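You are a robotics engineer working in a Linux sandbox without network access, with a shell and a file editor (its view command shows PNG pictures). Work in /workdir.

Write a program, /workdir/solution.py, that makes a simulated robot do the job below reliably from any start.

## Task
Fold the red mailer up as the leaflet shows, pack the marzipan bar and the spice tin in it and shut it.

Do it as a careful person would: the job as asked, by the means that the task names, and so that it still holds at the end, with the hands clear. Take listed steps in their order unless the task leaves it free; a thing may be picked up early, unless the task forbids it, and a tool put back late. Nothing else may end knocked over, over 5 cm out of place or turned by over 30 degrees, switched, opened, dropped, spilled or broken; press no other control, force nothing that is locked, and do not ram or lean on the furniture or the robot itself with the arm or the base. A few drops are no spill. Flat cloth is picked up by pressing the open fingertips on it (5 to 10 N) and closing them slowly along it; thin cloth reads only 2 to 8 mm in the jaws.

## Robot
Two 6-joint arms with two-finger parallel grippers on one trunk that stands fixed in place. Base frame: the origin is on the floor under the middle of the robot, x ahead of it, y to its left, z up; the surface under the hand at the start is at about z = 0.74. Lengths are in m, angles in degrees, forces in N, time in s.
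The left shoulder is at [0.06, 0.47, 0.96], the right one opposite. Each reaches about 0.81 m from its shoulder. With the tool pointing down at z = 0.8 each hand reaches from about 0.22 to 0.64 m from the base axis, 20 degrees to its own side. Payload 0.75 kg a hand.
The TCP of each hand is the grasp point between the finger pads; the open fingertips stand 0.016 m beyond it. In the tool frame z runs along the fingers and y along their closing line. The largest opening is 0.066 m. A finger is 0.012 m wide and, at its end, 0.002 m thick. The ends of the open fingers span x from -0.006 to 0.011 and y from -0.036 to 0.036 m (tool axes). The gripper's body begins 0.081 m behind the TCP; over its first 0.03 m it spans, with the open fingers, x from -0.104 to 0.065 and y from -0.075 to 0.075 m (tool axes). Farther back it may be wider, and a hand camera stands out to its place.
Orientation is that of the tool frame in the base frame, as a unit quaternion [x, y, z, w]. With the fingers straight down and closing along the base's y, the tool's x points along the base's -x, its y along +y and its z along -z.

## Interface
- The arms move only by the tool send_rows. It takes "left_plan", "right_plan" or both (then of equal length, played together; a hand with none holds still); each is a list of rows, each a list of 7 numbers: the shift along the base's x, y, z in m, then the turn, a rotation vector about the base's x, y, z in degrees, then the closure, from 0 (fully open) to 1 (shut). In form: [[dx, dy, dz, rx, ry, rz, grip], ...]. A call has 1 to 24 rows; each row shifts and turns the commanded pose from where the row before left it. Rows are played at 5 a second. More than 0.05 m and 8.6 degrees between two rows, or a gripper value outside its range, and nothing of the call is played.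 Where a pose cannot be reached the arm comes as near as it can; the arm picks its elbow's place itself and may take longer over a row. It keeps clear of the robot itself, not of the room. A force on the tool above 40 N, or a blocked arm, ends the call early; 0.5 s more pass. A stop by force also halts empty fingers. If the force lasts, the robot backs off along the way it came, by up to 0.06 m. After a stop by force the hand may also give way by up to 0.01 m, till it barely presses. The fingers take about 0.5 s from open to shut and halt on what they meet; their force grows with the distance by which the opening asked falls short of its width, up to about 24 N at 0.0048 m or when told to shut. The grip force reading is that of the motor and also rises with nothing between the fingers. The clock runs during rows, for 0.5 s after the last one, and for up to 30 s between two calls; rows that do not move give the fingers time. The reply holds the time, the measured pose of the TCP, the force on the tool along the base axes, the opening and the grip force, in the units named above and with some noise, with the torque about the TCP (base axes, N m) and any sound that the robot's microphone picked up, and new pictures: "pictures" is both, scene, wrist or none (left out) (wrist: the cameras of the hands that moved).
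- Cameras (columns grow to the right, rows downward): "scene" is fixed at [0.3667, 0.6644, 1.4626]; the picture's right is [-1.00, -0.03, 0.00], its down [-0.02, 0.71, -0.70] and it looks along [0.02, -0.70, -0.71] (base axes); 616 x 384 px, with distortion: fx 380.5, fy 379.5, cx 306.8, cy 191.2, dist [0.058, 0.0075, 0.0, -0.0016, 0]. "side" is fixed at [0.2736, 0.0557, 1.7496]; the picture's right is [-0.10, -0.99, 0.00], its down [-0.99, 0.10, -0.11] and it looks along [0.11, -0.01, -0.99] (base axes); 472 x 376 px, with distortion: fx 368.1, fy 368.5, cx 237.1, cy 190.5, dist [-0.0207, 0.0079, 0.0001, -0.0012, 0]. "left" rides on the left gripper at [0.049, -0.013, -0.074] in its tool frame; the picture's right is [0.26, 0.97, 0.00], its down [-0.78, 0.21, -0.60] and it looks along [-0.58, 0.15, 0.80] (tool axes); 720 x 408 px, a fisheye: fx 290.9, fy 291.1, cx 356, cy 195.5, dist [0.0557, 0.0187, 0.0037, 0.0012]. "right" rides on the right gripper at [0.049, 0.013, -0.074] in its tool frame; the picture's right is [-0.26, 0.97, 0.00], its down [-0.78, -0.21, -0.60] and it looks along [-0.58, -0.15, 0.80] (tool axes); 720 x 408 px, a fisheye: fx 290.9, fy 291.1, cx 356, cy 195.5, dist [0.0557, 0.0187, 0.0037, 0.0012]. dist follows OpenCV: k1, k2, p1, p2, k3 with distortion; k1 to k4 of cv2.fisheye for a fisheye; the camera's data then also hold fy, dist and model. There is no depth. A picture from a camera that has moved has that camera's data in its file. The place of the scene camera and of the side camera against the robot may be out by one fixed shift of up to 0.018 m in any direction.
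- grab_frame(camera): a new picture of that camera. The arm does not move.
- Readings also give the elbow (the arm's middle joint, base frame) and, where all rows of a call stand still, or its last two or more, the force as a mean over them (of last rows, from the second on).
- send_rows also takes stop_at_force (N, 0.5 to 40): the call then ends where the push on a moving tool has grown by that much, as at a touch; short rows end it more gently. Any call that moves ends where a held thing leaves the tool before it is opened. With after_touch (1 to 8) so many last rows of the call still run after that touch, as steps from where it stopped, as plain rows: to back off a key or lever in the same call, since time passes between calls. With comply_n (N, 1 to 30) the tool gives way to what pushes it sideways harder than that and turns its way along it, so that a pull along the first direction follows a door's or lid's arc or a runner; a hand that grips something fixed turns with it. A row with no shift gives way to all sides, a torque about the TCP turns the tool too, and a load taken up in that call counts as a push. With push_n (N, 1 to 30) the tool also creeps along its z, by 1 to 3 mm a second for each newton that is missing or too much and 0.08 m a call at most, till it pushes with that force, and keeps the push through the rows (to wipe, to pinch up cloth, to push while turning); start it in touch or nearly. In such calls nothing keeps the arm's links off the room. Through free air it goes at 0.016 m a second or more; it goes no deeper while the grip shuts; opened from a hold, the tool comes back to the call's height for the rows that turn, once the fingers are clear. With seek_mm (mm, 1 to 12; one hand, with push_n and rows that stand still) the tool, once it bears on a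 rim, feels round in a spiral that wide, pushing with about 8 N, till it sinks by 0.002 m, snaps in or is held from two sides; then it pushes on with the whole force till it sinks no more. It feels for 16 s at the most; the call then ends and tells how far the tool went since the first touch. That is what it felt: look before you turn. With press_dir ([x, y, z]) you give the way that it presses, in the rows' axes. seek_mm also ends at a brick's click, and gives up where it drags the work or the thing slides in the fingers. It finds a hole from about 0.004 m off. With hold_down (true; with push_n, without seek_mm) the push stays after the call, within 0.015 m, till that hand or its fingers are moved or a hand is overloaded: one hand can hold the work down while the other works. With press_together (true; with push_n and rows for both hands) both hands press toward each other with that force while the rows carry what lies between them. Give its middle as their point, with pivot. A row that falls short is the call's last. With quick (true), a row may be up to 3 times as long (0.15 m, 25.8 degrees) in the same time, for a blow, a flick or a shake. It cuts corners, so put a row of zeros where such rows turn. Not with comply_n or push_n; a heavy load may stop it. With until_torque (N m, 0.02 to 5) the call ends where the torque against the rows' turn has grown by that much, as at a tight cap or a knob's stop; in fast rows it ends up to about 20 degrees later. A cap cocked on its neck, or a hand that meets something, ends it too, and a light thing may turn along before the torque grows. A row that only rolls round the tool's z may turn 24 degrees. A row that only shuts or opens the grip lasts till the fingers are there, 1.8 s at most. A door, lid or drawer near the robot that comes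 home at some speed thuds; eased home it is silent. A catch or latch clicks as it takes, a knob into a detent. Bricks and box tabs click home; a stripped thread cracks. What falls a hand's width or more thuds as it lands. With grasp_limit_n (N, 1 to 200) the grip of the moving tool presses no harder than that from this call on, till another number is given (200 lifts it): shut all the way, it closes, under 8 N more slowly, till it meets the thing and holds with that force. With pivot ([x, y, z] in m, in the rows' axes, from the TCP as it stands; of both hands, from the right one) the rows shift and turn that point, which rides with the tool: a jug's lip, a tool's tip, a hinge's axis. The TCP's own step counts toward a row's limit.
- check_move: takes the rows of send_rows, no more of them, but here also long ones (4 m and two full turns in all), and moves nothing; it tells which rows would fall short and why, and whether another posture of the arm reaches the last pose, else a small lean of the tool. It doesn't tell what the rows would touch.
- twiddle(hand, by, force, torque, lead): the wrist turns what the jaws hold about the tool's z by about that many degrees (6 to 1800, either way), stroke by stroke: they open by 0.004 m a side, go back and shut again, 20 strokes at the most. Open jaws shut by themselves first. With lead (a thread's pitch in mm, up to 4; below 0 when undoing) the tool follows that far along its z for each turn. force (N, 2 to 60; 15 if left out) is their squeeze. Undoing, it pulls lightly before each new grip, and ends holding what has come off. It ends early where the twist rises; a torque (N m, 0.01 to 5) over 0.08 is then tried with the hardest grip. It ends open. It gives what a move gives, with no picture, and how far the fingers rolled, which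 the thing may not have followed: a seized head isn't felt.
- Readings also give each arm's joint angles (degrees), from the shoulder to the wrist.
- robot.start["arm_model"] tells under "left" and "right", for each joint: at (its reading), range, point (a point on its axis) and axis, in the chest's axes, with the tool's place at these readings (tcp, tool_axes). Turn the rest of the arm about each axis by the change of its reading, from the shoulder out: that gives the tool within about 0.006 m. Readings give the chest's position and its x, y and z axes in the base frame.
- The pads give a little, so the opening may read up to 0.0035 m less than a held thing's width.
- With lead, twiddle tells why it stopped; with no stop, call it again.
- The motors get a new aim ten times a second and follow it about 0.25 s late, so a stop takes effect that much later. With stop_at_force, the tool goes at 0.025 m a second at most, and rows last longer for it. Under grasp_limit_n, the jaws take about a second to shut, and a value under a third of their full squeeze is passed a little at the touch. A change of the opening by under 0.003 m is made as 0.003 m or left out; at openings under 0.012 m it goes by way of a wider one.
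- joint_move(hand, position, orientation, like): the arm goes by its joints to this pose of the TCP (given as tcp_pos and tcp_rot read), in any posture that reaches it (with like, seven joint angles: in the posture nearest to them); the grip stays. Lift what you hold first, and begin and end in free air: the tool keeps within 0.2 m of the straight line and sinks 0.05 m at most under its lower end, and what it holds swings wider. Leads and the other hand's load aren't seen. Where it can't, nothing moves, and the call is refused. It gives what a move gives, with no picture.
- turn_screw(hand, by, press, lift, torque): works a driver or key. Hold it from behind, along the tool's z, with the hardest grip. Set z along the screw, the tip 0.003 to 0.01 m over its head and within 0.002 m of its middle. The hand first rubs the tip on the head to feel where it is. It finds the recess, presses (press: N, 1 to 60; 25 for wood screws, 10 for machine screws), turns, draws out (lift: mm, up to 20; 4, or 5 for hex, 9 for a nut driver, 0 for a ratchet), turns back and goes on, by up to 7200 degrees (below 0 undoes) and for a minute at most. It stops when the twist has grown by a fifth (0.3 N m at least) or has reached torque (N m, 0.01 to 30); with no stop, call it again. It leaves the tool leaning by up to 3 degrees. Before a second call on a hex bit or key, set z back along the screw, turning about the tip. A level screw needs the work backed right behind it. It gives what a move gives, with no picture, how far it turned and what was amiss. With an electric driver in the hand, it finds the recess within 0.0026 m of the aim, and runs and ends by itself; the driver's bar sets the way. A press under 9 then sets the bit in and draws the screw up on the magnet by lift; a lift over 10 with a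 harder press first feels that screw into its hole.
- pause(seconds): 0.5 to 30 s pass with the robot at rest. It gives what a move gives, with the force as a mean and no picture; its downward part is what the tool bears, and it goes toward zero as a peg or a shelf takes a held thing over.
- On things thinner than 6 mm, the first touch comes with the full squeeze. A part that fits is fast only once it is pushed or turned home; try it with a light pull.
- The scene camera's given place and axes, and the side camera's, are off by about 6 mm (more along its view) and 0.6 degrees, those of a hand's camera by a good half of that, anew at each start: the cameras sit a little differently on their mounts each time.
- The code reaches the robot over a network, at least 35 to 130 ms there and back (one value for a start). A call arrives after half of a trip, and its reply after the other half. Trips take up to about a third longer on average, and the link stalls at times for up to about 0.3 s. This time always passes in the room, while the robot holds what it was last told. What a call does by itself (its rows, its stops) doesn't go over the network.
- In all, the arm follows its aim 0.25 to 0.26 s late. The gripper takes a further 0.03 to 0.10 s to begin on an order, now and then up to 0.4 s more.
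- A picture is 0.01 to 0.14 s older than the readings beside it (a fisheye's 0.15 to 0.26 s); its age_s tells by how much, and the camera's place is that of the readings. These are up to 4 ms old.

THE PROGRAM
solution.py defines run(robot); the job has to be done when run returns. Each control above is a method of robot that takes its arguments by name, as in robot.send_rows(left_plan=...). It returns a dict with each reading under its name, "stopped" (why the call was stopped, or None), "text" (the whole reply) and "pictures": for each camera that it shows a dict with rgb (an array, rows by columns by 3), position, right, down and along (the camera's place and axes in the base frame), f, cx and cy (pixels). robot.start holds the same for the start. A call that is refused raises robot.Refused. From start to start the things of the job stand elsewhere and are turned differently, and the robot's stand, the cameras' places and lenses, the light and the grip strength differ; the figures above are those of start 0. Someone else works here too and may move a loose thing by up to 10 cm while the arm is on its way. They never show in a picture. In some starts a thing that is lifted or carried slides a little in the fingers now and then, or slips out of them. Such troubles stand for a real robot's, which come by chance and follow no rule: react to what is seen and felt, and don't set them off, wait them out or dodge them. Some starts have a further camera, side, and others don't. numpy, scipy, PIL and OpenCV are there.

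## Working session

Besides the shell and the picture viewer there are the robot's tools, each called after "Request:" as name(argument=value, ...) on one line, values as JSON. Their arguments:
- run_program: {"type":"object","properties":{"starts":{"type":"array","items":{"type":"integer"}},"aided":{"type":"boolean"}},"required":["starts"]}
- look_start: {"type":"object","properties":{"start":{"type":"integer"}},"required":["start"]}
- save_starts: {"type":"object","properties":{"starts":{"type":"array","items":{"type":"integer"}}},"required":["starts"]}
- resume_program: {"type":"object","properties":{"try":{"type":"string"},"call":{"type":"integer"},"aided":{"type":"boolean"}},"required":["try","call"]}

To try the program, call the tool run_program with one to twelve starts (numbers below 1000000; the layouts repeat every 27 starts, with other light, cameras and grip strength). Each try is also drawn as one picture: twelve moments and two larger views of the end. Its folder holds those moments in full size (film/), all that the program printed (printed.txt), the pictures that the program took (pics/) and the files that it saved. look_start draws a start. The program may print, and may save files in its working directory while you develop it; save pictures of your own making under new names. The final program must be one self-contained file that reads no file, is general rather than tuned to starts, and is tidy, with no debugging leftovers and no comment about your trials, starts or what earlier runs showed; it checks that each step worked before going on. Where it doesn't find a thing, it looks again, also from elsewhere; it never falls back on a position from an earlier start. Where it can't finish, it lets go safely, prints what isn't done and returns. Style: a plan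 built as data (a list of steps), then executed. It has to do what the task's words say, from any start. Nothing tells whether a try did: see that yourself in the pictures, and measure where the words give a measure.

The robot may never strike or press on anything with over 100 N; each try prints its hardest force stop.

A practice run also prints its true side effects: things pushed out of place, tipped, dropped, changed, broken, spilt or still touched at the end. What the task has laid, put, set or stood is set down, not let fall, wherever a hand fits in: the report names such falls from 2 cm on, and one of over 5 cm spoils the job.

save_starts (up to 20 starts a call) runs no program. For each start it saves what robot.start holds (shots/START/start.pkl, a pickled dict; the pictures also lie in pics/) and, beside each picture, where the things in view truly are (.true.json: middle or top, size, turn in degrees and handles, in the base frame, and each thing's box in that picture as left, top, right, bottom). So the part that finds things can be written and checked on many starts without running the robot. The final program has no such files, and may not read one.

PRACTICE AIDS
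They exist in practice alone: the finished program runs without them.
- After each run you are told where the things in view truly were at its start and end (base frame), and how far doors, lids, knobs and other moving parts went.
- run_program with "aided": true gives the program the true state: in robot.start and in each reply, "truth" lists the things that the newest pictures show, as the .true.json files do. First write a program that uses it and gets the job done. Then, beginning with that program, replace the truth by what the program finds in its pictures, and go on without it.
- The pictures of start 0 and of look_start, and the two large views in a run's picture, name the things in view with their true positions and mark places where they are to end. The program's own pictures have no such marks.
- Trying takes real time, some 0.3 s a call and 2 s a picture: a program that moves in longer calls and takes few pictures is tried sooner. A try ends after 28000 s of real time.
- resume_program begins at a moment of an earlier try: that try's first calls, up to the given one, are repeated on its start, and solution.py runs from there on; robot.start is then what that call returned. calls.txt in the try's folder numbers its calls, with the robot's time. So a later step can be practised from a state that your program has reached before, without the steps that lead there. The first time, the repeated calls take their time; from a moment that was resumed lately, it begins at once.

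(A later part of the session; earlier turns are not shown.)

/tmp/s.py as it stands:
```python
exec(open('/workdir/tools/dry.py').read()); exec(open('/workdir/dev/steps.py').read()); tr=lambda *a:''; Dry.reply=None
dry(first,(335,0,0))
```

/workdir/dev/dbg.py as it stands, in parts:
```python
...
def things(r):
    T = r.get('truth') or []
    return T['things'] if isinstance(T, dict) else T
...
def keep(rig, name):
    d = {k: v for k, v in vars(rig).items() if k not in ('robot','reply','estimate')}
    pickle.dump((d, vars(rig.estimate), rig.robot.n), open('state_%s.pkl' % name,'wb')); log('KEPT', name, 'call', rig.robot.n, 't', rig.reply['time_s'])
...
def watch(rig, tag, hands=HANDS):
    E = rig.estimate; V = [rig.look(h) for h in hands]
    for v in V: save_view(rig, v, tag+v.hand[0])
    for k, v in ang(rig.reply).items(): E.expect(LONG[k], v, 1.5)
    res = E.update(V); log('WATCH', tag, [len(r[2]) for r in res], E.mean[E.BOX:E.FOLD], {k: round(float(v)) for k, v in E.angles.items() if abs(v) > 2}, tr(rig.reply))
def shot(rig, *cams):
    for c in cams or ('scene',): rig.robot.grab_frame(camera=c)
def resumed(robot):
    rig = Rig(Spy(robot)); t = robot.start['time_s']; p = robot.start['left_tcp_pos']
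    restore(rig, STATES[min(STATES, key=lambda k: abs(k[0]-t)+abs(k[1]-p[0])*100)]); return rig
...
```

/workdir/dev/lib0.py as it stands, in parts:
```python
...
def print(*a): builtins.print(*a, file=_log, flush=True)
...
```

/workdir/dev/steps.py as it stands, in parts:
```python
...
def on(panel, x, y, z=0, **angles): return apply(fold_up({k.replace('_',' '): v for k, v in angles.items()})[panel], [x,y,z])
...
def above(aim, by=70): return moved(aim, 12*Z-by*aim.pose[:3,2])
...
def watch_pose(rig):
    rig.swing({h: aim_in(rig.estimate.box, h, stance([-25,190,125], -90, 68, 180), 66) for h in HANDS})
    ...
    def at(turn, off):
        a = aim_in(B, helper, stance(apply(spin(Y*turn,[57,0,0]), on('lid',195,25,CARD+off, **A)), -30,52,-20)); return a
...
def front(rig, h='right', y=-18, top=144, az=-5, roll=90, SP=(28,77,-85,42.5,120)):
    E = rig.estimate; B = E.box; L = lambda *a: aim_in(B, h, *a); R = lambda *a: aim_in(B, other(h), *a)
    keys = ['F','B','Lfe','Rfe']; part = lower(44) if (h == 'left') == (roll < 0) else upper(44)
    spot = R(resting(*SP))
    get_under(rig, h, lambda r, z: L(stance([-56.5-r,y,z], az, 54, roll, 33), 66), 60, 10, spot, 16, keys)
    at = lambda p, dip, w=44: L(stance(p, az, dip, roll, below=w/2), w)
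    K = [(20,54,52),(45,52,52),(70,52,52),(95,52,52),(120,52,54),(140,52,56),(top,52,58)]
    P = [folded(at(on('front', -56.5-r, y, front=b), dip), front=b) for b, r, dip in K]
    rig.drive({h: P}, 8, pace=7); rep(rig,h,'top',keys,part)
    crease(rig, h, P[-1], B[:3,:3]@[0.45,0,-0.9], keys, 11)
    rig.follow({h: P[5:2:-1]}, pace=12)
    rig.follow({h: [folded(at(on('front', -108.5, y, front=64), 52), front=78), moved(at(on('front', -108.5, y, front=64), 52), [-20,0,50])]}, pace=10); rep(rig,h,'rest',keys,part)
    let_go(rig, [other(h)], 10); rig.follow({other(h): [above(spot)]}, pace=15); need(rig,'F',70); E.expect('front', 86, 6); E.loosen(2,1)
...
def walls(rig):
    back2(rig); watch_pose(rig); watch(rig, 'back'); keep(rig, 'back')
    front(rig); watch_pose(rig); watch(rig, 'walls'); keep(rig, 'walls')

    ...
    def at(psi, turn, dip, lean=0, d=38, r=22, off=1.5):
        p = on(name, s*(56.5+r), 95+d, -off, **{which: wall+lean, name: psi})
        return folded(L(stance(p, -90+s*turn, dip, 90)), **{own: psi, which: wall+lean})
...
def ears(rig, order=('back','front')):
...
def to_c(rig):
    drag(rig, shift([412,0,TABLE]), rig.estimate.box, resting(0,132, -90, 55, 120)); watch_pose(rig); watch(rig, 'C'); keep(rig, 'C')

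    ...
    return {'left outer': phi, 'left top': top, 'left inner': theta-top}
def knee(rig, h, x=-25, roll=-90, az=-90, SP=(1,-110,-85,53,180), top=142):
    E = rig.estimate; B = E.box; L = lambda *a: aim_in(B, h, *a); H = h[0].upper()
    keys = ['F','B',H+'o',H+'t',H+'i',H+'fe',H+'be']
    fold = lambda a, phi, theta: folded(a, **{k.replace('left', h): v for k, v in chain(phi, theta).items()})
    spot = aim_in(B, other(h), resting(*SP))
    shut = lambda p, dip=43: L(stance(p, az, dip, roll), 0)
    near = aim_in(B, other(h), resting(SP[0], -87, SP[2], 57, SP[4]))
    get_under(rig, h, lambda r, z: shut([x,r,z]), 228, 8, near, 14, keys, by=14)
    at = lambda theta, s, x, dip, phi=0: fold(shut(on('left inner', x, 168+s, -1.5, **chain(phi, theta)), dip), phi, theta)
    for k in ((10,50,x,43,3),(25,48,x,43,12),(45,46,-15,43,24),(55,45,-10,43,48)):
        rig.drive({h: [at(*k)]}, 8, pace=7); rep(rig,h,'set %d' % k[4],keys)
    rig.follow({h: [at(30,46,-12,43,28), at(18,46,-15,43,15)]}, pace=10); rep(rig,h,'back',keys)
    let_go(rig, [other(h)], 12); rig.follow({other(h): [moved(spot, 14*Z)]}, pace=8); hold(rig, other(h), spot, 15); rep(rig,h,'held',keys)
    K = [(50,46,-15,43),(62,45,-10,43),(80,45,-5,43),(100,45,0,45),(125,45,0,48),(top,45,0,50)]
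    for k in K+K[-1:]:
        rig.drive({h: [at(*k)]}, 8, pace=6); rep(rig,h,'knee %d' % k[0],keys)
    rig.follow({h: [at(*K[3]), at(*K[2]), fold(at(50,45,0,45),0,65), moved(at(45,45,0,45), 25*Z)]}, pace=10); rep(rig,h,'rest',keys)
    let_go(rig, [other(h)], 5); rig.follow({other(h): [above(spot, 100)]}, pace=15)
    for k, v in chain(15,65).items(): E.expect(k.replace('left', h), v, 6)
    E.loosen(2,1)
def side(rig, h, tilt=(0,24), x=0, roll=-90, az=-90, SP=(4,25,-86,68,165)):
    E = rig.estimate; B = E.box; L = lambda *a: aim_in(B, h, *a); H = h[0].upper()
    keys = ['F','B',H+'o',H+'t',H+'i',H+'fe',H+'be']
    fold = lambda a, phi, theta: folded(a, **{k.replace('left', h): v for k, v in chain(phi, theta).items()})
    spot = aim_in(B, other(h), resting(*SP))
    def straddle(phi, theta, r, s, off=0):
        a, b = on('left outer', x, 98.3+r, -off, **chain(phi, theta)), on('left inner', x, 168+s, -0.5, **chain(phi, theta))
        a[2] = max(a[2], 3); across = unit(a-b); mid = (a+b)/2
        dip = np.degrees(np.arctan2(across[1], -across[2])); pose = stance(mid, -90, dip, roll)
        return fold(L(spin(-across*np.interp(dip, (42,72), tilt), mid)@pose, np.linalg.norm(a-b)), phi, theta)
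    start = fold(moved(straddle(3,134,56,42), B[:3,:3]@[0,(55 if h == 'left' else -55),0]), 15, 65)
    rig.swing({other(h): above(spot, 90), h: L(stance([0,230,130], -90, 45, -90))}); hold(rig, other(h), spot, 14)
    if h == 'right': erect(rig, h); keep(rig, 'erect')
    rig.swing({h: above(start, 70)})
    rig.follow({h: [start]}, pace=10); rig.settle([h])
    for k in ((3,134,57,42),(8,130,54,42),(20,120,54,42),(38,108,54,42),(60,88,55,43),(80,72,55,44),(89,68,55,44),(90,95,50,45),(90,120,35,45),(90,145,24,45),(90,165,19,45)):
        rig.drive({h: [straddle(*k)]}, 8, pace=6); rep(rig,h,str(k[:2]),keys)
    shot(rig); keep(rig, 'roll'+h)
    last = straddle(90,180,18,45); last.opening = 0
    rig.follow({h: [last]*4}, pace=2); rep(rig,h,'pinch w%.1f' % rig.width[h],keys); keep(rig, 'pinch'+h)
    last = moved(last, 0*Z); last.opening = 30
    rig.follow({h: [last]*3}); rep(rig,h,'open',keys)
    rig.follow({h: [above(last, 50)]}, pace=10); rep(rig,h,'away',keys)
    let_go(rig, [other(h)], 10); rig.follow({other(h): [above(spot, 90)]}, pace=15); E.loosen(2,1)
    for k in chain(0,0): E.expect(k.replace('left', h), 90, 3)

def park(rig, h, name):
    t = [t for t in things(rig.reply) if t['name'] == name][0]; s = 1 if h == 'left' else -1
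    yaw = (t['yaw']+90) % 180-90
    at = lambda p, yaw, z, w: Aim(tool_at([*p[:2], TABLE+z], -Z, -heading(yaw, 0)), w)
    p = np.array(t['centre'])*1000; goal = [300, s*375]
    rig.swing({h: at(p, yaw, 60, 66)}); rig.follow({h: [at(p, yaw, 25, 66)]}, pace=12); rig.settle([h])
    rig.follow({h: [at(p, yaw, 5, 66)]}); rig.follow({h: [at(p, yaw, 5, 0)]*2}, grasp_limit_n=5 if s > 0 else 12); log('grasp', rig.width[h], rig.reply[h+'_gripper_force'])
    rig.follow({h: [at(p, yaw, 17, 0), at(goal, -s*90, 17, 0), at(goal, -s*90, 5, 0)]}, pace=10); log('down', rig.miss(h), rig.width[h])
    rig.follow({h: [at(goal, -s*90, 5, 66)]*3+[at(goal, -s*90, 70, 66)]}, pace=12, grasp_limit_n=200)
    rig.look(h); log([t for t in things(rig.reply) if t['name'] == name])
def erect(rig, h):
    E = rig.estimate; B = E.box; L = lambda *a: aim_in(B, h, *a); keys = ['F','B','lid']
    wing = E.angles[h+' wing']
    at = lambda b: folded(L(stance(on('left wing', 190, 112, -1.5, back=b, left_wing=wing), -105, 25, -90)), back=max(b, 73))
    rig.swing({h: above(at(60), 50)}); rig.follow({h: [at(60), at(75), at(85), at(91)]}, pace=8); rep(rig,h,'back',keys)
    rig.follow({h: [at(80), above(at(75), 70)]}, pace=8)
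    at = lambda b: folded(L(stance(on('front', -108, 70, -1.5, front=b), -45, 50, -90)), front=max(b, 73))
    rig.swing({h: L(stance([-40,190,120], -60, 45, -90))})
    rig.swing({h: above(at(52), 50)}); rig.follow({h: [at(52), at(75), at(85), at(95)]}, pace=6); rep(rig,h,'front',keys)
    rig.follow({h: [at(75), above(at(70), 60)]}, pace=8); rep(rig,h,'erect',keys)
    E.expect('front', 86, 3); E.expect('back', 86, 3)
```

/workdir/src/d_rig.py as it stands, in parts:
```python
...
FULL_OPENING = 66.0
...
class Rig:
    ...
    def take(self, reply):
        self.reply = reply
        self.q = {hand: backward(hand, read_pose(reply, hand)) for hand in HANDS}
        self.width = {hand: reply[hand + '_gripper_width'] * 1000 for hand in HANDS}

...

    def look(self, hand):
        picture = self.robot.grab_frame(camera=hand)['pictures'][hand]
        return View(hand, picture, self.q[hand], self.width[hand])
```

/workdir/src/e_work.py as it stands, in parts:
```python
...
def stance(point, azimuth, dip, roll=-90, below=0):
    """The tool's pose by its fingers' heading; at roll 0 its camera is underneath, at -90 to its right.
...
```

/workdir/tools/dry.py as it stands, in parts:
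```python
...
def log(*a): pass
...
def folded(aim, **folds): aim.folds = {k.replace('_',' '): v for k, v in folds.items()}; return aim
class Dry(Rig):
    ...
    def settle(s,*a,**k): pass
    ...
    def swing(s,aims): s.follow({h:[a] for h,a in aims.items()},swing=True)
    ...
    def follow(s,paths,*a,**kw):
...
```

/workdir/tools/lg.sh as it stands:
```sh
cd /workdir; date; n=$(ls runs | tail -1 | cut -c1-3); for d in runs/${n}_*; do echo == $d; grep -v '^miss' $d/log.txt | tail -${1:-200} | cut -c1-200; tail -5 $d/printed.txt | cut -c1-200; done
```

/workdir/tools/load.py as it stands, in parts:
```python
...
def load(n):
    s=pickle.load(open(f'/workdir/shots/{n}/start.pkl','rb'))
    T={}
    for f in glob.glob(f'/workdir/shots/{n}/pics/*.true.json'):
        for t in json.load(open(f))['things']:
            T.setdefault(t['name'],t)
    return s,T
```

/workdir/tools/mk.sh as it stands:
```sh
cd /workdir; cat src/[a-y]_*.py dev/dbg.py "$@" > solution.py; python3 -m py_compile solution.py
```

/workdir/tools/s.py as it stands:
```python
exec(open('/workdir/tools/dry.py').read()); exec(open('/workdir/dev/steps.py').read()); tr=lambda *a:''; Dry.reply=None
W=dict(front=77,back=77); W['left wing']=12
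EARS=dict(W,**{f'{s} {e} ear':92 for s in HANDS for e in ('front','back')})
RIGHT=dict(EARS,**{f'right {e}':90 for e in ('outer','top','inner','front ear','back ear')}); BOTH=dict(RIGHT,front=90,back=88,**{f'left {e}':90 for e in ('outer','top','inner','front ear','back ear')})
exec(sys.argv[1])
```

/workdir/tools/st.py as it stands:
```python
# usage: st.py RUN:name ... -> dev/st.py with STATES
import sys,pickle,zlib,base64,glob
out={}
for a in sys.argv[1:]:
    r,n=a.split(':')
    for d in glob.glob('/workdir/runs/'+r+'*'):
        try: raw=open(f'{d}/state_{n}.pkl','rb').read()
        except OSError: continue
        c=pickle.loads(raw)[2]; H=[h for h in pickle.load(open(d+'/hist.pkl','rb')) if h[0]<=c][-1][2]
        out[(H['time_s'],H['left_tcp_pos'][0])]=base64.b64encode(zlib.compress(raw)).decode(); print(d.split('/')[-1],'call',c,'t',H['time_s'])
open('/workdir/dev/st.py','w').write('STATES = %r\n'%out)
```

```bash
cd /workdir; sed -i 's/def side(rig, h, tilt=(0,24), x=0, roll=-90, az=-90, SP=(4,25,-86,68,165))/def side(rig, h, tilt=(0,24), x=0, roll=-90, az=-90, SP=(1,33,-41,68,-141))/; s/SP=(1,-110,-85,53,180), top=142/SP=(-5,-110,-84,58,180), top=142/' dev/steps.py
cat tools/check.py | head -80
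python3 tools/s.py "
A=dict(EARS,front=78,back=78)
print('knee'); dry(knee,(412,0,0),A,h='right')
A2=dict(A); A2.update({'right outer':6,'right top':50,'right inner':19})
print('side'); dry(side,(412,0,0),A2,h='right')
print('front'); dry(front,(472,0,15),dict(back=86))
"
```

```text
exec(open('/workdir/tools/env.py').read())
from scipy.spatial import cKDTree
def hull(lo, hi, step):
    """lo/hi: (z, x0, x1, y0, y1) -> surface points, faces"""
    P=[]; n=max(2,int(abs(hi[0]-lo[0])/step)+1)
    for i,t in enumerate(np.linspace(0,1,n)):
        z,x0,x1,y0,y1=np.array(lo)*(1-t)+np.array(hi)*t
        xs=np.linspace(x0,x1,max(2,int(abs(x1-x0)/step)+1)); ys=np.linspace(y0,y1,max(2,int(abs(y1-y0)/step)+1))
        P+=[(x,y,z) for a,x in enumerate(xs) for b,y in enumerate(ys) if i in (0,n-1) or a in (0,len(xs)-1) or b in (0,len(ys)-1)]
    c=lambda s:[(s[1],s[3],s[0]),(s[2],s[3],s[0]),(s[2],s[4],s[0]),(s[1],s[4],s[0])]
    A,B=c(lo),c(hi)
    return np.array(P), np.array([A,B]+[[A[i],A[(i+1)%4],B[(i+1)%4],B[i]] for i in range(4)],float)
_H={}
def hand_parts(hand,w):
    key=(hand,round(w))
    if key not in _H:
        cy=-13 if hand=='left' else 13; w=w/2; D={}
        for s,n in ((1,'+'),(-1,'-')):
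            D['tip'+n]=hull((16,-1,9.3,s*w,s*(w+1.5)),(6,-5,11,s*(w+.5),s*(w+5.5)),2)
            D['fing'+n]=hull((6,-5,11,s*(w+.5),s*(w+5.5)),(-55,-30,25,s*(w+4),s*(w+27)),3)
            D['base'+n]=hull((-55,-30,25,s*(w+4),s*(w+27)),(-81,-25,25,s*(w+4),s*(w+30)),4)
        D['rail']=hull((-81,-30,30,-75,75),(-120,-30,30,-75,75),4); D['eye']=hull((-70,30,65,cy-16,cy+16),(-105,30,65,cy-16,cy+16),4)
        D['d405']=hull((-85,-104,-55,-21,21),(-140,-104,-30,-21,21),4); D['wrist']=hull((-120,-35,35,-35,35),(-225,-35,35,-35,35),6)
        _H[key]=D
    return _H[key]
def gaps(box,angles,aims,extra={}):
    poses={n:inverse(box@p) for n,p in fold_up(angles).items()}; out={}; W={}
    for h,a in aims.items():
        W[h]={k:apply(a.pose,v[0]) for k,v in hand_parts(h,a.opening).items()}
        q=backward(h,a.pose); pts=forward(h,q)[2]; d=unit(pts[3]-pts[2]); e1=unit(np.cross(d,Z)); e2=np.cross(d,e1)
        W[h]['arm']=np.array([pts[3]-d*t+28*(e1*cos(b)+e2*sin(b)) for t in range(0,300,15) for b in range(0,360,45)])
        for k,P in W[h].items():
            out[h[0],k,'table']=P[:,2].min()-TABLE; out[h[0],k,'platform']=np.maximum(P[:,0]-203,P[:,2]-832).min()
            L=apply(inverse(extra.get('leaflet',shift([645,0,740]))),P); out[h[0],k,'leaflet']=np.max([-(L[:,0]*cos(20)-L[:,2]*sin(20)),abs(L[:,1])-170,L[:,2]-240],0).min()
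            for n,p in PANELS.items(): out[h[0],k,n]=(apply(poses[n],P)@p.normals.T-p.limits).max(1).min()
    if len(W)==2: out['hands','','']=cKDTree(np.vstack(list(W['left'].values()))).query(np.vstack(list(W['right'].values()))[::3])[0].min()-15
    return out
def short(n): return ''.join(w[0].upper() if w in HANDS else w[:2] for w in n.split()) if ' ' in n else n
def report(tag,box,angles,aims,limit=5,extra={},quiet=False):
    g=gaps(box,angles,aims,extra); s=tag
    for h,a in aims.items():
        d=np.linalg.norm(a.pose[:3,3]-WRIST*a.pose[:3,2]-SHOULDER[h]); q=backward(h,a.pose)
        s+=' | %s %d%s %s'%(h[0],d,'!!' if d>590 or q[4]<12 or q[4]>120 or abs(q[5])>168 or abs(q[3])>168 or q[1]>79 else '',' '.join('%d'%x for x in q[[1,3,4,5]]))
    t=' '.join('%s:%s/%s=%d'%(k[0],k[1],short(k[2]),round(v+15*(k[0]=='hands'))) for k,v in g.items() if v<(limit if not k[1].startswith('fing') else 0.5) and (not k[1].startswith('tip') or v<-1 and k[2]!='table' and 0))
    if t or '!!' in s or not quiet: print(s,'|',t)
def render(box,angles,aims,az=-140,el=30,scale=1.15,size=(400,330),tag=''):
    F=[]
    for n,p in fold_up(angles).items(): F.append((apply(box@p,np.c_[PANELS[n].corners,np.full(len(PANELS[n].corners),1.4)]),(70,70,220)))
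    for h,a in aims.items():
        for k,v in hand_parts(h,a.opening).items(): F+=[(apply(a.pose,f),(90,200,90) if k=='eye' else (200,160,100) if h=='left' else (150,150,150)) for f in v[1]]
    look=-heading(az,-el); r=unit(np.cross(look,Z)); d=np.cross(look,r); c=apply(box,[0,0,70]); im=np.full((size[1],size[0],3),255,np.uint8); zb=np.full(im.shape[:2],1e9)
    yy,xx=np.mgrid[:size[1],:size[0]]; scale*=0.7
    for P,col in F:
        U=np.c_[(P-c)@r*scale+size[0]/2,(P-c)@d*scale+size[1]/2]; m=np.zeros(zb.shape,np.uint8); I=np.round(U).astype(np.int32); cv2.fillPoly(m,[I],1); cv2.polylines(m,[I],True,2)
        k=np.linalg.lstsq(np.c_[U,np.ones(len(U))],(P-c)@look,rcond=None)[0]; z=np.clip(k[0]*xx+k[1]*yy+k[2],((P-c)@look).min(),((P-c)@look).max()); v=(m>0)&(z<zb+0.3)
        n=unit(np.cross(P[1]-P[0],P[2]-P[1])); im[v]=np.array(col)*(0.6+0.4*abs(n@unit([.3,.5,.8]))); im[v&(m==2)]=0; zb[v]=z[v]
    cv2.putText(im,tag,(4,16),0,0.5,(0,0,0),1); return im
def sided(h,pose): return pose if h=='left' else MIRROR@pose@MIRROR
def posed(point,az,dip,roll,part=TIP): return tool_at(point,heading(az,dip),spin(heading(az,dip)*roll)[:3,:3]@heading(az,dip+90),part)
def margin(box,angles,aims,ignore=(),who=None):
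    g=gaps(box,angles,aims); m={}
    for k,v in g.items():
        if who and k[0] not in (who[0],'hands'): continue
        if k[1][:3] in ('tip','fin') and (k[2] in ('table','floor') or k[2] in ignore or (k[1][:3],k[2]) in ignore): continue
        m[k]=v-(6 if k[2] in ('platform','leaflet') else 0)
    for h,a in aims.items():
        if who and h!=who: continue
        q=backward(h,a.pose); m[h,'joints','']=min((592-np.linalg.norm(a.pose[:3,3]-WRIST*a.pose[:3,2]-SHOULDER[h]))/2,q[4]-8,125-q[4],172-abs(q[3]),172-abs(q[5]),(78-q[1])*2)
    return m
def best(f,bounds,who=None,ignore=(),n=250,seed=0,cap=14,start=None,extra=lambda p:0):
    """f(p) -> list of (box, angles, aims)"""
    rng=np.random.default_rng(seed); lo,hi=np.array(bounds,float).T
    def score(p):
        ms=[margin(*s[:3],ignore,s[3] if len(s)>3 else who) for s in f(p)]; v=np.array([x for m in ms for x in m.values()]); k=min(((x,i,k) for i,m in enumerate(ms) for k,x in m.items()))
        return -3*np.log(np.exp(-np.minimum(v,99)/3).sum()+np.exp(-cap/3))+extra(p),k
    P=[np.array(start,float)] if start is not None else [lo+(hi-lo)*rng.random(len(lo)) for _ in range(n//4)]
    b=max(((score(p),tuple(p)) for p in P),key=lambda t:t[0][0])
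    for i in range(n*3//4):
        p=np.clip(np.array(b[1])+(hi-lo)*rng.normal(size=len(lo))*0.15*(1-i/n)*(rng.random(len(lo))<0.6),lo,hi); s=score(p)
        if s[0]>b[0][0]: b=(s,tuple(p))
knee
l:fing/lid -1..-1 3-8
l:fing/tuck -1..-1 4-7
l:base/tuck -1..4 4-7
l:base/lid -1..-1 5-6
l:rail/tuck -1..-1 5-6
r:fing/Rin -1..0 18/3/6/4-19/12/15/10 22/28/20/10-35/0/50/12
l:fing/Rfrea -1..-1 26-46
hands:/ 4..4 39/0/119/23-40/0/119/23
side
r:fing/Rwi -1..-0 11/75-14/80
l:rail/lid 5..5 13/91
r:bend 8..13 17-23
r:rail/platform 1..1 18/73
r:fing/front -1..0 19/75-22/75
l:base/front -1..-1 21/95
r:roll6 -174..-165 23
r:fing/Rto -1..-0 27/8/117/13-28/20/107/13 37/90/90/90-40/90/90/90
hands:/ -6..4 34/90/107/13-43
r:fing/Rou -1..0 36/90/102/62-40/90/90/90
r:fing/Rfrea -1..-1 37/90/90/90-40/90/90/90
r:fing/Rin -1..-1 37/90/90/90-40/90/90/90
front
l:fing/lid -1..-1 3-8
l:fing/tuck -1..-1 4-7
l:base/tuck -1..-1 4-7
l:rail/tuck -1..-1 4-7
l:base/lid -1..-1 5-6
hands:/ -1..3 9 23/140-29/140
l:base/Lbaea 4..4 11-35
l:eye/Lwi 2..4 11-12 35
r:fing/front -1..-1 19/45
```

```bash
cd /workdir; sed -n 80,120p tools/check.py; python3 tools/s.py "
A=dict(EARS,front=78,back=86); A.update({'right outer':6,'right top':50,'right inner':19})
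B=shift([412,0,740]); spot=aim_in(B,'left',resting(1,33,-41,68,-141))
def f(p):
    az,dip,roll,y=p; out=[]
    for b in (52,75,95):
        a=aim_in(B,'right',stance(on('front',-108,y,-1.5,front=b),az,dip,roll))
        out.append((B,dict(A,front=max(b,60)),{'left':spot,'right':a},'right'))
    return out
for seed in (0,1): print(best(f,[(-100,0),(15,75),(-150,150),(50,85)],ignore=('front',),seed=seed,n=160))
"
```

```text
        if s[0]>b[0][0]: b=(s,tuple(p))
    print(np.round(b[1]).astype(int).tolist(),'%.1f'%b[0][0],'%.1f'%b[0][1][0],b[0][1][1:]); return b[1]
def worst(scenes,ignore=(),n=7):
    m={}
    for i,s in enumerate(scenes):
        for k,v in margin(*s[:3],ignore,s[3]).items(): m[k]=min(m.get(k,(99,0)),(v,i))
    print('; '.join('%s/%s %.0f@%d'%(k[1],short(k[2]),*v) for k,v in sorted(m.items(),key=lambda t:t[1])[:n]))
[-70, 75, 116, 50] 12.3 18.4 (0, ('r', 'fing+', 'right front ear'))
(np.float64(-69.63872681420209), np.float64(75.0), np.float64(115.84410935112612), np.float64(50.0))
[-50, 72, -46, 50] 12.4 18.3 (0, ('r', 'fing-', 'right front ear'))
(np.float64(-50.03390454989545), np.float64(71.81941236799213), np.float64(-46.01449041402117), np.float64(50.0))
```

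```bash
cd /workdir; python3 - <<'E'
s=open('dev/steps.py').read()
s=s.replace("at = lambda b: folded(L(stance(on('front', -108, 70, -1.5, front=b), -45, 50, -90)), front=max(b, 73))","at = lambda b: folded(L(stance(on('front', -108, 55, -1.5, front=b), -50, 70, -46)), front=max(b, 73))")
s=s.replace("rig.swing({h: L(stance([-40,190,120], -60, 45, -90))})","rig.swing({h: L(stance([-40,170,130], -60, 55, -70))})")
s=s.replace("    rig.swing({h: above(start, 70)})\n    rig.follow({h: [start]}, pace=10); rig.settle([h])\n    for k in ((3,134","    rig.swing({h: L(stance([-30,230,130], -80, 50, -80))}); rig.swing({h: above(start, 70)})\n    rig.follow({h: [start]}, pace=10); rig.settle([h])\n    for k in ((3,134")
open('dev/steps.py','w').write(s)
E
python3 tools/s.py "
A=dict(EARS,front=78,back=78)
A2=dict(A); A2.update({'right outer':6,'right top':50,'right inner':19})
print('side'); dry(side,(412,0,0),A2,h='right')
"
cat > dev/x4.py <<'E'
def run(robot):
    rig = resumed(robot)
    rig.look('right'); log([ (t['name'], t['centre'], t['yaw']) for t in things(rig.reply) if 'mailer ' not in t['name']])
    for h, name in (('right','spice tin'), ('left','marzipan bar')):
        rig.take({**rig.reply, 'truth': robot.grab_frame(camera='side')['truth']})
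        park(rig, h, name)
    shot(rig); keep(rig, 'parked')
    walls(rig); to_c(rig); ears(rig); knee(rig, 'right'); watch_pose(rig); watch(rig, 'kneeright'); keep(rig, 'kneeright'); side(rig, 'right'); watch_pose(rig); watch(rig, 'right'); keep(rig, 'right')
E
python3 tools/st.py 021:B; bash tools/mk.sh dev/st.py dev/steps.py dev/x4.py; python3 - <<'E'
import pickle,json
s=pickle.load(open('/workdir/shots/5/start.pkl','rb'))
import glob
for f in glob.glob('/workdir/shots/5/**/*side*.true.json',recursive=True)[:1]:
    d=json.load(open(f)); T=d['things'] if isinstance(d,dict) else d
    for t in T[:6]: print(t)
E
```

```text
side
r:fing/Rwi -1..-0 11/75-14/80
l:rail/lid 5..5 13/91
r:fing/front -1..0 19/75-22/75
l:base/front -1..-1 21/95
r:fing/Rto -1..-0 28/8/117/13-29/20/107/13 38/90/90/90-41/90/90/90
hands:/ -6..4 35/90/107/13-44
r:fing/Rou -1..0 37/90/102/62-41/90/90/90
r:fing/Rfrea -1..-1 38/90/90/90-41/90/90/90
r:fing/Rin -1..-1 38/90/90/90-41/90/90/90
021_start5 call 72 t 119.1
{'name': 'red mailer', 'centre': [0.318, -0.026, 0.741], 'size': [0.196, 0.113, 0.003], 'yaw': -97.0, 'tilt': 0, 'foot_top_z': [0.74, 0.743], 'box': [191, 220, 269, 315]}
{'name': 'marzipan bar', 'centre': [0.429, 0.366, 0.749], 'size': [0.11, 0.045, 0.018], 'yaw': -18.0, 'tilt': 0, 'foot_top_z': [0.74, 0.758]}
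{'name': 'red mailer inside', 'top': [0.322, -0.026, 0.743], 'size': [0.152, 0.086], 'yaw': -97.0}
{'name': 'spice tin', 'centre': [0.493, -0.297, 0.749], 'size': [0.086, 0.053, 0.018], 'yaw': 163.0, 'tilt': 0, 'foot_top_z': [0.74, 0.758], 'box': [345, 293, 389, 328]}
{'name': 'red mailer left wall top', 'centre': [0.337, 0.138, 0.741], 'moves': 'turns', 'axis': [0.99, -0.12, 0.0], 'pivot': [0.337, 0.134, 0.741], 'now': 0.0, 'shut_open': [90.0, 0.0], 'box': [178, 198, 217, 221]}
{'name': 'red mailer left outer wall', 'centre': [0.333, 0.103, 0.741], 'moves': 'turns', 'axis': [0.99, -0.12, 0.0], 'pivot': [0.329, 0.072, 0.741], 'now': -0.0, 'shut_open': [90.0, 0.0], 'box': [178, 199, 231, 243]}
```

```bash
cd /workdir; cat > dev/x4.py <<'E'
def run(robot):
    rig = resumed(robot)
    T = sum([things(rig.robot.grab_frame(camera=c)) for c in ('scene','side','left','right')], [])
    for h, name in (('right','spice tin'), ('left','marzipan bar')):
        rig.take({**rig.reply, 'truth': T})
        park(rig, h, name)
    shot(rig); keep(rig, 'parked')
    walls(rig); to_c(rig); ears(rig); knee(rig, 'right'); watch_pose(rig); watch(rig, 'kneeright'); keep(rig, 'kneeright'); side(rig, 'right'); watch_pose(rig); watch(rig, 'right'); keep(rig, 'right')
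E
sed -i "s/at(85), at(95)\]}, pace=6); rep(rig,h,'front'/at(85), at(93)]}, pace=6); rep(rig,h,'front'/" dev/steps.py
bash tools/mk.sh dev/st.py dev/steps.py dev/x4.py
```

```text
(no output)
```

Request:
resume_program(try="021_start5", call=72, aided=true)

```text
start 5: the program crashed; ended at 289 s after 87 calls; force stops 0; side effects: none; picture: runs/037_start5/film.png
truly, at the start (base frame, m): red mailer middle [0.318, -0.026, 0.741], turned -97.0 degrees; marzipan bar middle [0.429, 0.366, 0.749], turned -18.0 degrees; red mailer inside top [0.322, -0.026, 0.743], turned -97.0 degrees; spice tin middle [0.493, -0.297, 0.749], turned 163.0 degrees; red mailer left wall top middle [0.337, 0.138, 0.741], turned to 0.0 degrees (shut 90.0, open 0.0); red mailer left outer wall middle [0.333, 0.103, 0.741], turned to -0.0 degrees (shut 90.0, open 0.0); red mailer left inner wall middle [0.341, 0.172, 0.741], turned to 0.0 degrees (shut 90.0, open 0.0); red mailer left front ear middle [0.246, 0.104, 0.741], turned to -0.0 degrees (shut 90.0, open 0.0); red mailer left back ear middle [0.418, 0.083, 0.741], turned to 0.0 degrees (shut 90.0, open 0.0); red mailer front wall middle [0.231, -0.015, 0.741], turned to 0.0 degrees (shut 90.0, open 0.0); red mailer back wall middle [0.405, -0.036, 0.741], turned to -0.0 degrees (shut 90.0, open 0.0); red mailer left lid wing middle [0.504, 0.063, 0.741], turned to 0.0 degrees (shut 90.0, open 0.0); red mailer right outer wall middle [0.302, -0.155, 0.741], turned to -0.0 degrees (shut 90.0, open 0.0); red mailer right wall top middle [0.298, -0.189, 0.741], turned to 0.0 degrees (shut 90.0, open 0.0); red mailer right inner wall middle [0.294, -0.223, 0.741], turned to 0.0 degrees (shut 90.0, open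 0.0); red mailer right back ear middle [0.389, -0.155, 0.741], turned to 0.0 degrees (shut 90.0, open 0.0)
truly, at the end (base frame, m): red mailer middle [0.47, 0.003, 0.741], turned -76.0 degrees; marzipan bar middle [0.298, 0.378, 0.749], turned -89.0 degrees; red mailer inside top [0.474, 0.004, 0.743], turned -76.0 degrees; spice tin middle [0.41, -0.265, 0.749], turned 165.0 degrees; red mailer left back ear middle [0.508, 0.136, 0.769], turned to -10.0 degrees (shut 90.0, open 0.0); red mailer left outer wall middle [0.438, 0.129, 0.742], turned to 0.3 degrees (shut 90.0, open 0.0); red mailer left wall top middle [0.429, 0.163, 0.742], turned to 0.4 degrees (shut 90.0, open 0.0); red mailer left lid wing middle [0.527, 0.131, 0.856], turned to 14.4 degrees (shut 90.0, open 0.0); red mailer left inner wall middle [0.421, 0.196, 0.742], turned to -0.0 degrees (shut 90.0, open 0.0); red mailer front wall middle [0.385, -0.019, 0.742], turned to 0.0 degrees (shut 90.0, open 0.0); red mailer left front ear middle [0.357, 0.098, 0.742], turned to 0.0 degrees (shut 90.0, open 0.0); red mailer back wall middle [0.534, 0.02, 0.772], turned to 72.5 degrees (shut 90.0, open 0.0); red mailer lid middle [0.56, 0.026, 0.854], turned to -0.3 degrees (shut 90.0, open 0.0); red mailer right front ear middle [0.416, -0.135, 0.742], turned to 0.1 degrees (shut 90.0, open 0.0); red mailer tuck flap middle [0.585, 0.032, 0.933], turned to -1.2 degrees (shut 90.0, open 0.0); red mailer right outer wall middle [0.503, -0.123, 0.741], turned to -0.0 degrees (shut 90.0, open 0.0)
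truly, parts that move: red mailer left wall top turns from 90 (shut) to 0 (open) degrees: 0 at the start, 0 to 0.4 on the way, 0.4 at the end; red mailer left outer wall turns from 90 (shut) to 0 (open) degrees: -0 at the start, -0 to 0.4 on the way, 0.3 at the end; red mailer left inner wall turns from 90 (shut) to 0 (open) degrees: 0 at the start, 0 to 0 on the way, -0 at the end; red mailer left front ear turns from 90 (shut) to 0 (open) degrees: -0 at the start, -0 to -0 on the way, 0 at the end; red mailer left back ear turns from 90 (shut) to 0 (open) degrees: 0 at the start, -27.8 to 0 on the way, -10 at the end; red mailer front wall turns from 90 (shut) to 0 (open) degrees: 0 at the start, 0 to 11.1 on the way, 0 at the end; red mailer back wall turns from 90 (shut) to 0 (open) degrees: -0 at the start, -0 to 148.1 on the way, 72.5 at the end; red mailer left lid wing turns from 90 (shut) to 0 (open) degrees: 0 at the start, 0 to 35.7 on the way, 14.4 at the end
ABORT F=0.0
```

```bash
cd /workdir; bash tools/lg.sh
```

```text
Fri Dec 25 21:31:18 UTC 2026
== runs/037_start5
grasp 50.8 0.1
down [-0.5 0.5 5.2] 0.0
[{'name': 'spice tin', 'centre': [0.41, -0.265, 0.749], 'size': [0.086, 0.053, 0.018], 'yaw': 165.0, 'tilt': 0, 'foot_top_z': [0.74, 0.758]}]
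grasp 54.5 0.1
down [-0.7 0.3 4.8] 45.199999999999996
[{'name': 'marzipan bar', 'centre': [0.298, 0.378, 0.749], 'size': [0.11, 0.045, 0.018], 'yaw': -89.0, 'tilt': 0, 'foot_top_z': [0.74, 0.758]}]
KEPT parked call 98 t 156.4
124 l tip [25.3 77.2 50.5] miss [-0.1 -0.6 1.0] F [3 1 -5] L [-2 -1 -1] (465,2,741 y14 t0) B=124.9 lid=0.4 Lw=14.5 Lbe=0.0 F=0.1
off l tip [97.1 78.6 54.7] miss [-0.3 -0.8 -0.6] F [-9 3 6] L [-1 2 3] (465,2,741 y14 t0) B=59.7 lid=0.6 Lw=14.5 Lbe=0.0 F=0.1
top l tip [17.0 74.7 39.5] miss [3.3 -1.2 4.3] F [-8 7 8] L [-3 1 -2] (465,2,741 y14 t0) B=138.7 lid=0.9 Lw=14.5 Lbe=-4.4 F=-0.0
crease l tip [7.8 104.8 26.7] miss [2.5 -1.4 1.8] F [4 1 12] L [0 0 0] (465,2,741 y14 t0) B=141.0 lid=0.9 Lw=14.5 Lbe=-8.2 F=-0.0
crease l tip [6.4 105.1 24.4] miss [1.0 -1.0 -0.5] F [2 3 15] L [0 0 0] (465,2,741 y14 t0) B=143.8 lid=-0.2 Lw=14.5 Lbe=-14.0 F=-0.0
held l tip [3.6 105.1 21.0] miss [-1.8 -1.0 -3.9] F [4 0 11] L [0 0 0] (465,2,741 y14 t0) B=148.1 lid=-5.6 Lw=14.5 Lbe=-27.8 F=-0.0
rest l tip [97.4 168.4 78.8] miss [0.6 -1.4 -2.2] F [10 -3 -8] L [0 0 0] (465,2,741 y14 t0) B=87.6 lid=-0.3 Lw=14.4 Lbe=-12.8 F=-0.0
WATCH back [82, 88] [464.3 0.0 740.0 -0.0 0.0 13.9] {'back': 84, 'left back ear': -13, 'left wing': 14, 'right back ear': -13} (465,2,742 y14 t0) Lbe=-12.8 Lw=14.4 Rbe=-12.8 Rt=0.6
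KEPT back call 135 t 228.8
tipped r tip [-98.4 20.7 24.0] miss [-0.5 0.3 0.1] F [-5 -10 3] L [0 0 0] (469,3,754 y14 t12) F=-0.0 B=73.0 Lfe=0.0 Rfe=0.1
in r tip [-80.2 21.7 22.7] miss [-0.3 1.4 -0.2] F [-6 -10 4] L [0 0 0] (469,3,754 y14 t12) F=-0.0 B=73.0 Lfe=0.0 Rfe=0.1
rested r tip [-79.3 21.7 22.4] miss [0.6 1.4 -0.5] F [-2 -4 2] L [0 0 0] (469,3,746 y14 t5) F=-0.0 B=72.5 Lfe=0.0 Rfe=0.1
held r tip [-79.7 21.6 21.5] miss [0.2 1.3 -1.4] F [-2 -3 1] L [0 0 0] (469,3,741 y14 t0) F=11.1 B=72.5 Lfe=0.0 Rfe=0.1
top r tip [-15.1 16.5 32.9] miss [0.4 -1.4 -0.5] F [-8 -13 2] L [-1 -1 1] (470,3,741 y14 t0) F=0.0 B=72.5 Lfe=0.0 Rfe=0.1
crease r tip [6.7 8.1 32.8] miss [3.4 -11.6 -12.0] F [-8 -12 4] L [0 0 0] (471,3,741 y14 t0) F=0.0 B=72.5 Lfe=0.0 Rfe=0.1
crease r tip [9.6 3.1 29.8] miss [6.3 -16.5 -15.0] F [0 -1 4] L [0 0 0] (471,3,741 y14 t0) F=0.0 B=72.5 Lfe=0.0 Rfe=0.1
held r tip [8.3 1.3 26.0] miss [4.9 -18.3 -18.7] F [-1 -3 2] L [0 0 0] (470,3,741 y14 t0) F=0.0 B=72.5 Lfe=0.0 Rfe=0.1
rest r tip [-98.4 24.7 97.7] miss [1.8 1.9 -0.1] F [5 12 -6] L [0 0 0] (470,3,741 y14 t0) F=0.0 B=72.5 Lfe=0.0 Rfe=0.1
ABORT F=0.0
```

View /workdir/runs/037_start5/film.png

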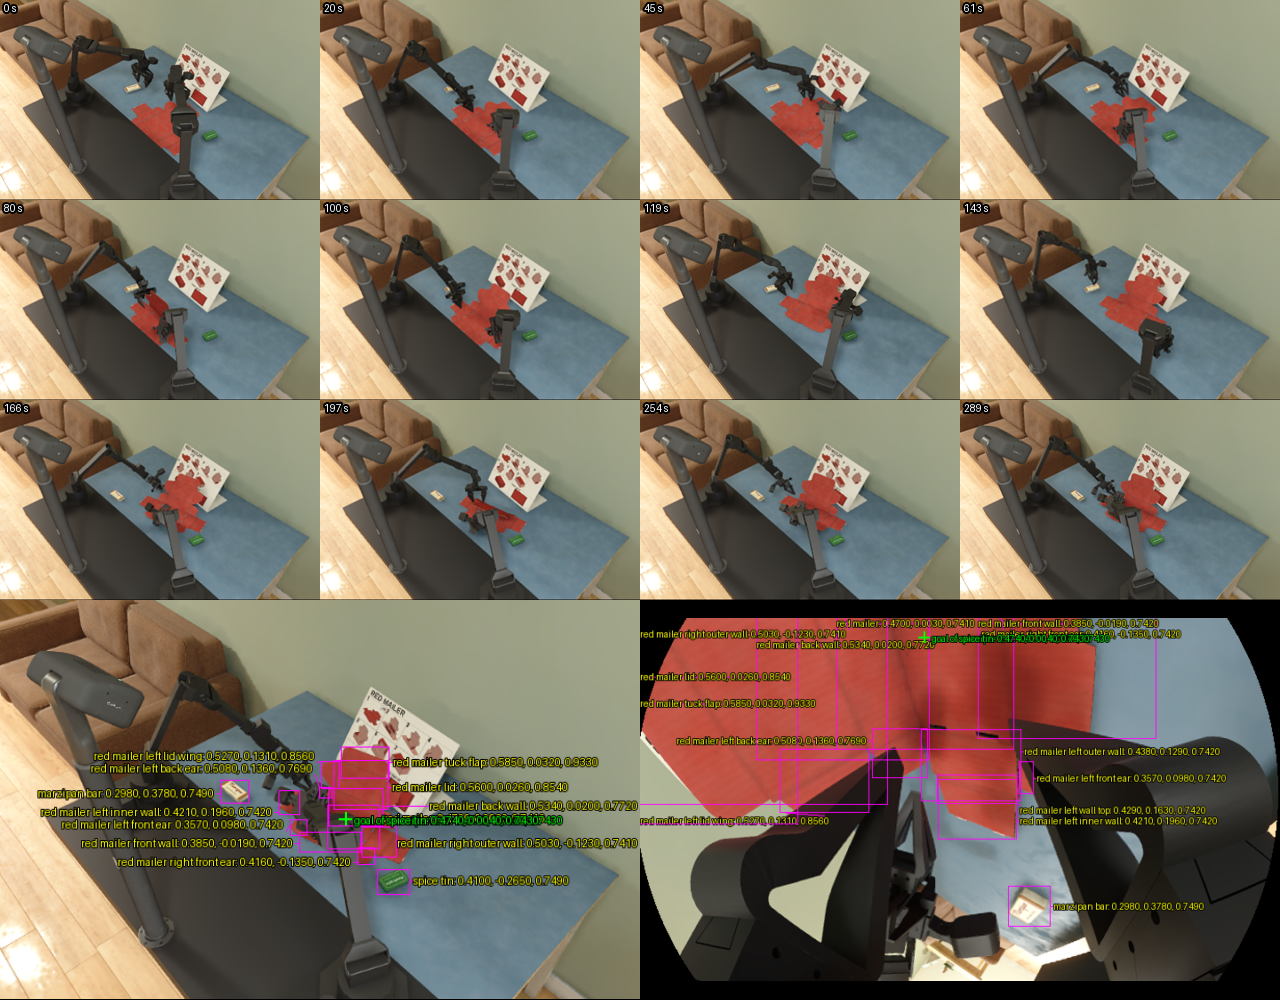

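```bash
cd /workdir; python3 - <<'E'
s=open('src/d_rig.py').read()
s=s.replace('''    def look(self, hand):''','''    def grip(self, hand, opening, **options):
        """Moves the fingers alone, and waits for them."""
        self.opening[hand] = opening
        self.take(self.robot.send_rows(**{hand + '_plan': [[0] * 6 + [1 - opening / FULL_OPENING]] * 2}, **options))
        return self.width[hand]

    def look(self, hand):''')
open('src/d_rig.py','w').write(s)
s=open('dev/steps.py').read()
s=s.replace("rig.follow({h: [at(p, yaw, 5, 0)]*2}, grasp_limit_n=5 if s > 0 else 12); log","rig.grip(h, 0, grasp_limit_n=5 if s > 0 else 12); log")
s=s.replace("rig.follow({h: [at(goal, -s*90, 5, 66)]*3+[at(goal, -s*90, 70, 66)]}, pace=12, grasp_limit_n=200)","rig.grip(h, 66, grasp_limit_n=200); rig.follow({h: [at(goal, -s*90, 70, 66)]}, pace=12)")
s=s.replace("60, 10, spot, 16, keys)","60, 17, spot, 16, keys)")
s=s.replace("K = [(20,54,52),(45,52,52),(70,52,52)","K = [(20,47,52),(45,48,52),(70,51,52)")
open('dev/steps.py','w').write(s)
E
python3 tools/s.py "dry(front,(464,0,14),dict(back=86))"
cat > dev/x4.py <<'E'
def run(robot):
    rig = resumed(robot)
    T = sum([things(rig.robot.grab_frame(camera=c)) for c in ('scene',)], [])
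    rig.take({**rig.reply, 'truth': T}); park(rig, 'right', 'spice tin'); watch_pose(rig)
    front(rig); watch_pose(rig); watch(rig, 'walls'); keep(rig, 'walls')
    to_c(rig); ears(rig); knee(rig, 'right'); watch_pose(rig); watch(rig, 'kneeright'); keep(rig, 'kneeright'); side(rig, 'right'); watch_pose(rig); watch(rig, 'right'); keep(rig, 'right')
E
python3 tools/st.py 037:back; bash tools/mk.sh dev/st.py dev/steps.py dev/x4.py
```

```text
l:fing/lid -1..-1 3-8
l:fing/tuck -1..-1 4-7
l:base/tuck -1..-1 4-7
l:rail/tuck -1..-1 4-7
l:base/lid -1..-1 5-6
hands:/ -4..3 9 23/140-29/140
l:base/Lbaea 4..4 11-35
l:eye/Lwi 2..4 11-12 35
r:fing/front -1..-1 18/20-19/45
037_start5 call 135 t 228.8
```

Request:
resume_program(try="037_start5", call=135, aided=true)

```text
start 5: the program crashed; ended at 370 s after 66 calls; force stops 0; side effects: gift mailer is still touched; picture: runs/038_start5/film.png
truly, at the start (base frame, m): red mailer middle [0.318, -0.026, 0.741], turned -97.0 degrees; marzipan bar middle [0.429, 0.366, 0.749], turned -18.0 degrees; red mailer inside top [0.322, -0.026, 0.743], turned -97.0 degrees; spice tin middle [0.493, -0.297, 0.749], turned 163.0 degrees; red mailer left wall top middle [0.337, 0.138, 0.741], turned to 0.0 degrees (shut 90.0, open 0.0); red mailer left outer wall middle [0.333, 0.103, 0.741], turned to -0.0 degrees (shut 90.0, open 0.0); red mailer left inner wall middle [0.341, 0.172, 0.741], turned to 0.0 degrees (shut 90.0, open 0.0); red mailer left front ear middle [0.246, 0.104, 0.741], turned to -0.0 degrees (shut 90.0, open 0.0); red mailer left back ear middle [0.418, 0.083, 0.741], turned to 0.0 degrees (shut 90.0, open 0.0); red mailer front wall middle [0.231, -0.015, 0.741], turned to 0.0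 degrees (shut 90.0, open 0.0); red mailer back wall middle [0.405, -0.036, 0.741], turned to -0.0 degrees (shut 90.0, open 0.0); red mailer left lid wing middle [0.504, 0.063, 0.741], turned to 0.0 degrees (shut 90.0, open 0.0); red mailer right outer wall middle [0.302, -0.155, 0.741], turned to -0.0 degrees (shut 90.0, open 0.0); red mailer right wall top middle [0.298, -0.189, 0.741], turned to 0.0 degrees (shut 90.0, open 0.0); red mailer right inner wall middle [0.294, -0.223, 0.741], turned to 0.0 degrees (shut 90.0, open 0.0); red mailer right back ear middle [0.389, -0.155, 0.741], turned to 0.0 degrees (shut 90.0, open 0.0)
truly, at the end (base frame, m): red mailer middle [0.427, -0.001, 0.741], turned -86.0 degrees; marzipan bar middle [0.298, 0.378, 0.749], turned -89.0 degrees; red mailer inside top [0.431, -0.001, 0.743], turned -86.0 degrees; spice tin middle [0.304, -0.377, 0.749], turned -91.0 degrees; red mailer back wall middle [0.493, 0.004, 0.772], turned to 72.7 degrees (shut 90.0, open 0.0); red mailer front wall middle [0.367, -0.005, 0.772], turned to 83.0 degrees (shut 90.0, open 0.0); red mailer right outer wall middle [0.437, -0.131, 0.742], turned to 0.0 degrees (shut 90.0, open 0.0); red mailer right back ear middle [0.506, -0.115, 0.769], turned to -13.1 degrees (shut 90.0, open 0.0); red mailer right wall top middle [0.439, -0.165, 0.742], turned to 0.5 degrees (shut 90.0, open 0.0); red mailer left outer wall middle [0.417, 0.129, 0.742], turned to 0.1 degrees (shut 90.0, open 0.0); red mailer right lid wing middle [0.527, -0.104, 0.854], turned to 0.2 degrees (shut 90.0, open 0.0); red mailer right front ear middle [0.376, -0.125, 0.771], turned to -0.6 degrees (shut 90.0, open 0.0); red mailer right inner wall middle [0.442, -0.199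, 0.742], turned to -0.0 degrees (shut 90.0, open 0.0); red mailer left front ear middle [0.358, 0.114, 0.771], turned to -0.6 degrees (shut 90.0, open 0.0); red mailer left back ear middle [0.487, 0.124, 0.769], turned to -10.1 degrees (shut 90.0, open 0.0); red mailer left wall top middle [0.414, 0.164, 0.742], turned to 0.4 degrees (shut 90.0, open 0.0)
truly, parts that move: red mailer left wall top turns from 90 (shut) to 0 (open) degrees: 0 at the start, 0 to 0.4 on the way, 0.4 at the end; red mailer left outer wall turns from 90 (shut) to 0 (open) degrees: -0 at the start, -0 to 0.8 on the way, 0.1 at the end; red mailer left inner wall turns from 90 (shut) to 0 (open) degrees: 0 at the start, 0 to 0 on the way, -0 at the end; red mailer left front ear turns from 90 (shut) to 0 (open) degrees: -0 at the start, -10.8 to -0 on the way, -0.6 at the end; red mailer left back ear turns from 90 (shut) to 0 (open) degrees: 0 at the start, -27.8 to 0 on the way, -10.1 at the end; red mailer front wall turns from 90 (shut) to 0 (open) degrees: 0 at the start, 0 to 140.2 on the way, 83 at the end; red mailer back wall turns from 90 (shut) to 0 (open) degrees: -0 at the start, -0 to 148.1 on the way, 72.7 at the end; red mailer left lid wing turns from 90 (shut) to 0 (open) degrees: 0 at the start, 0 to 14.5 on the way, 14.4 at the end
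ABORT Rbe=-13.1
```

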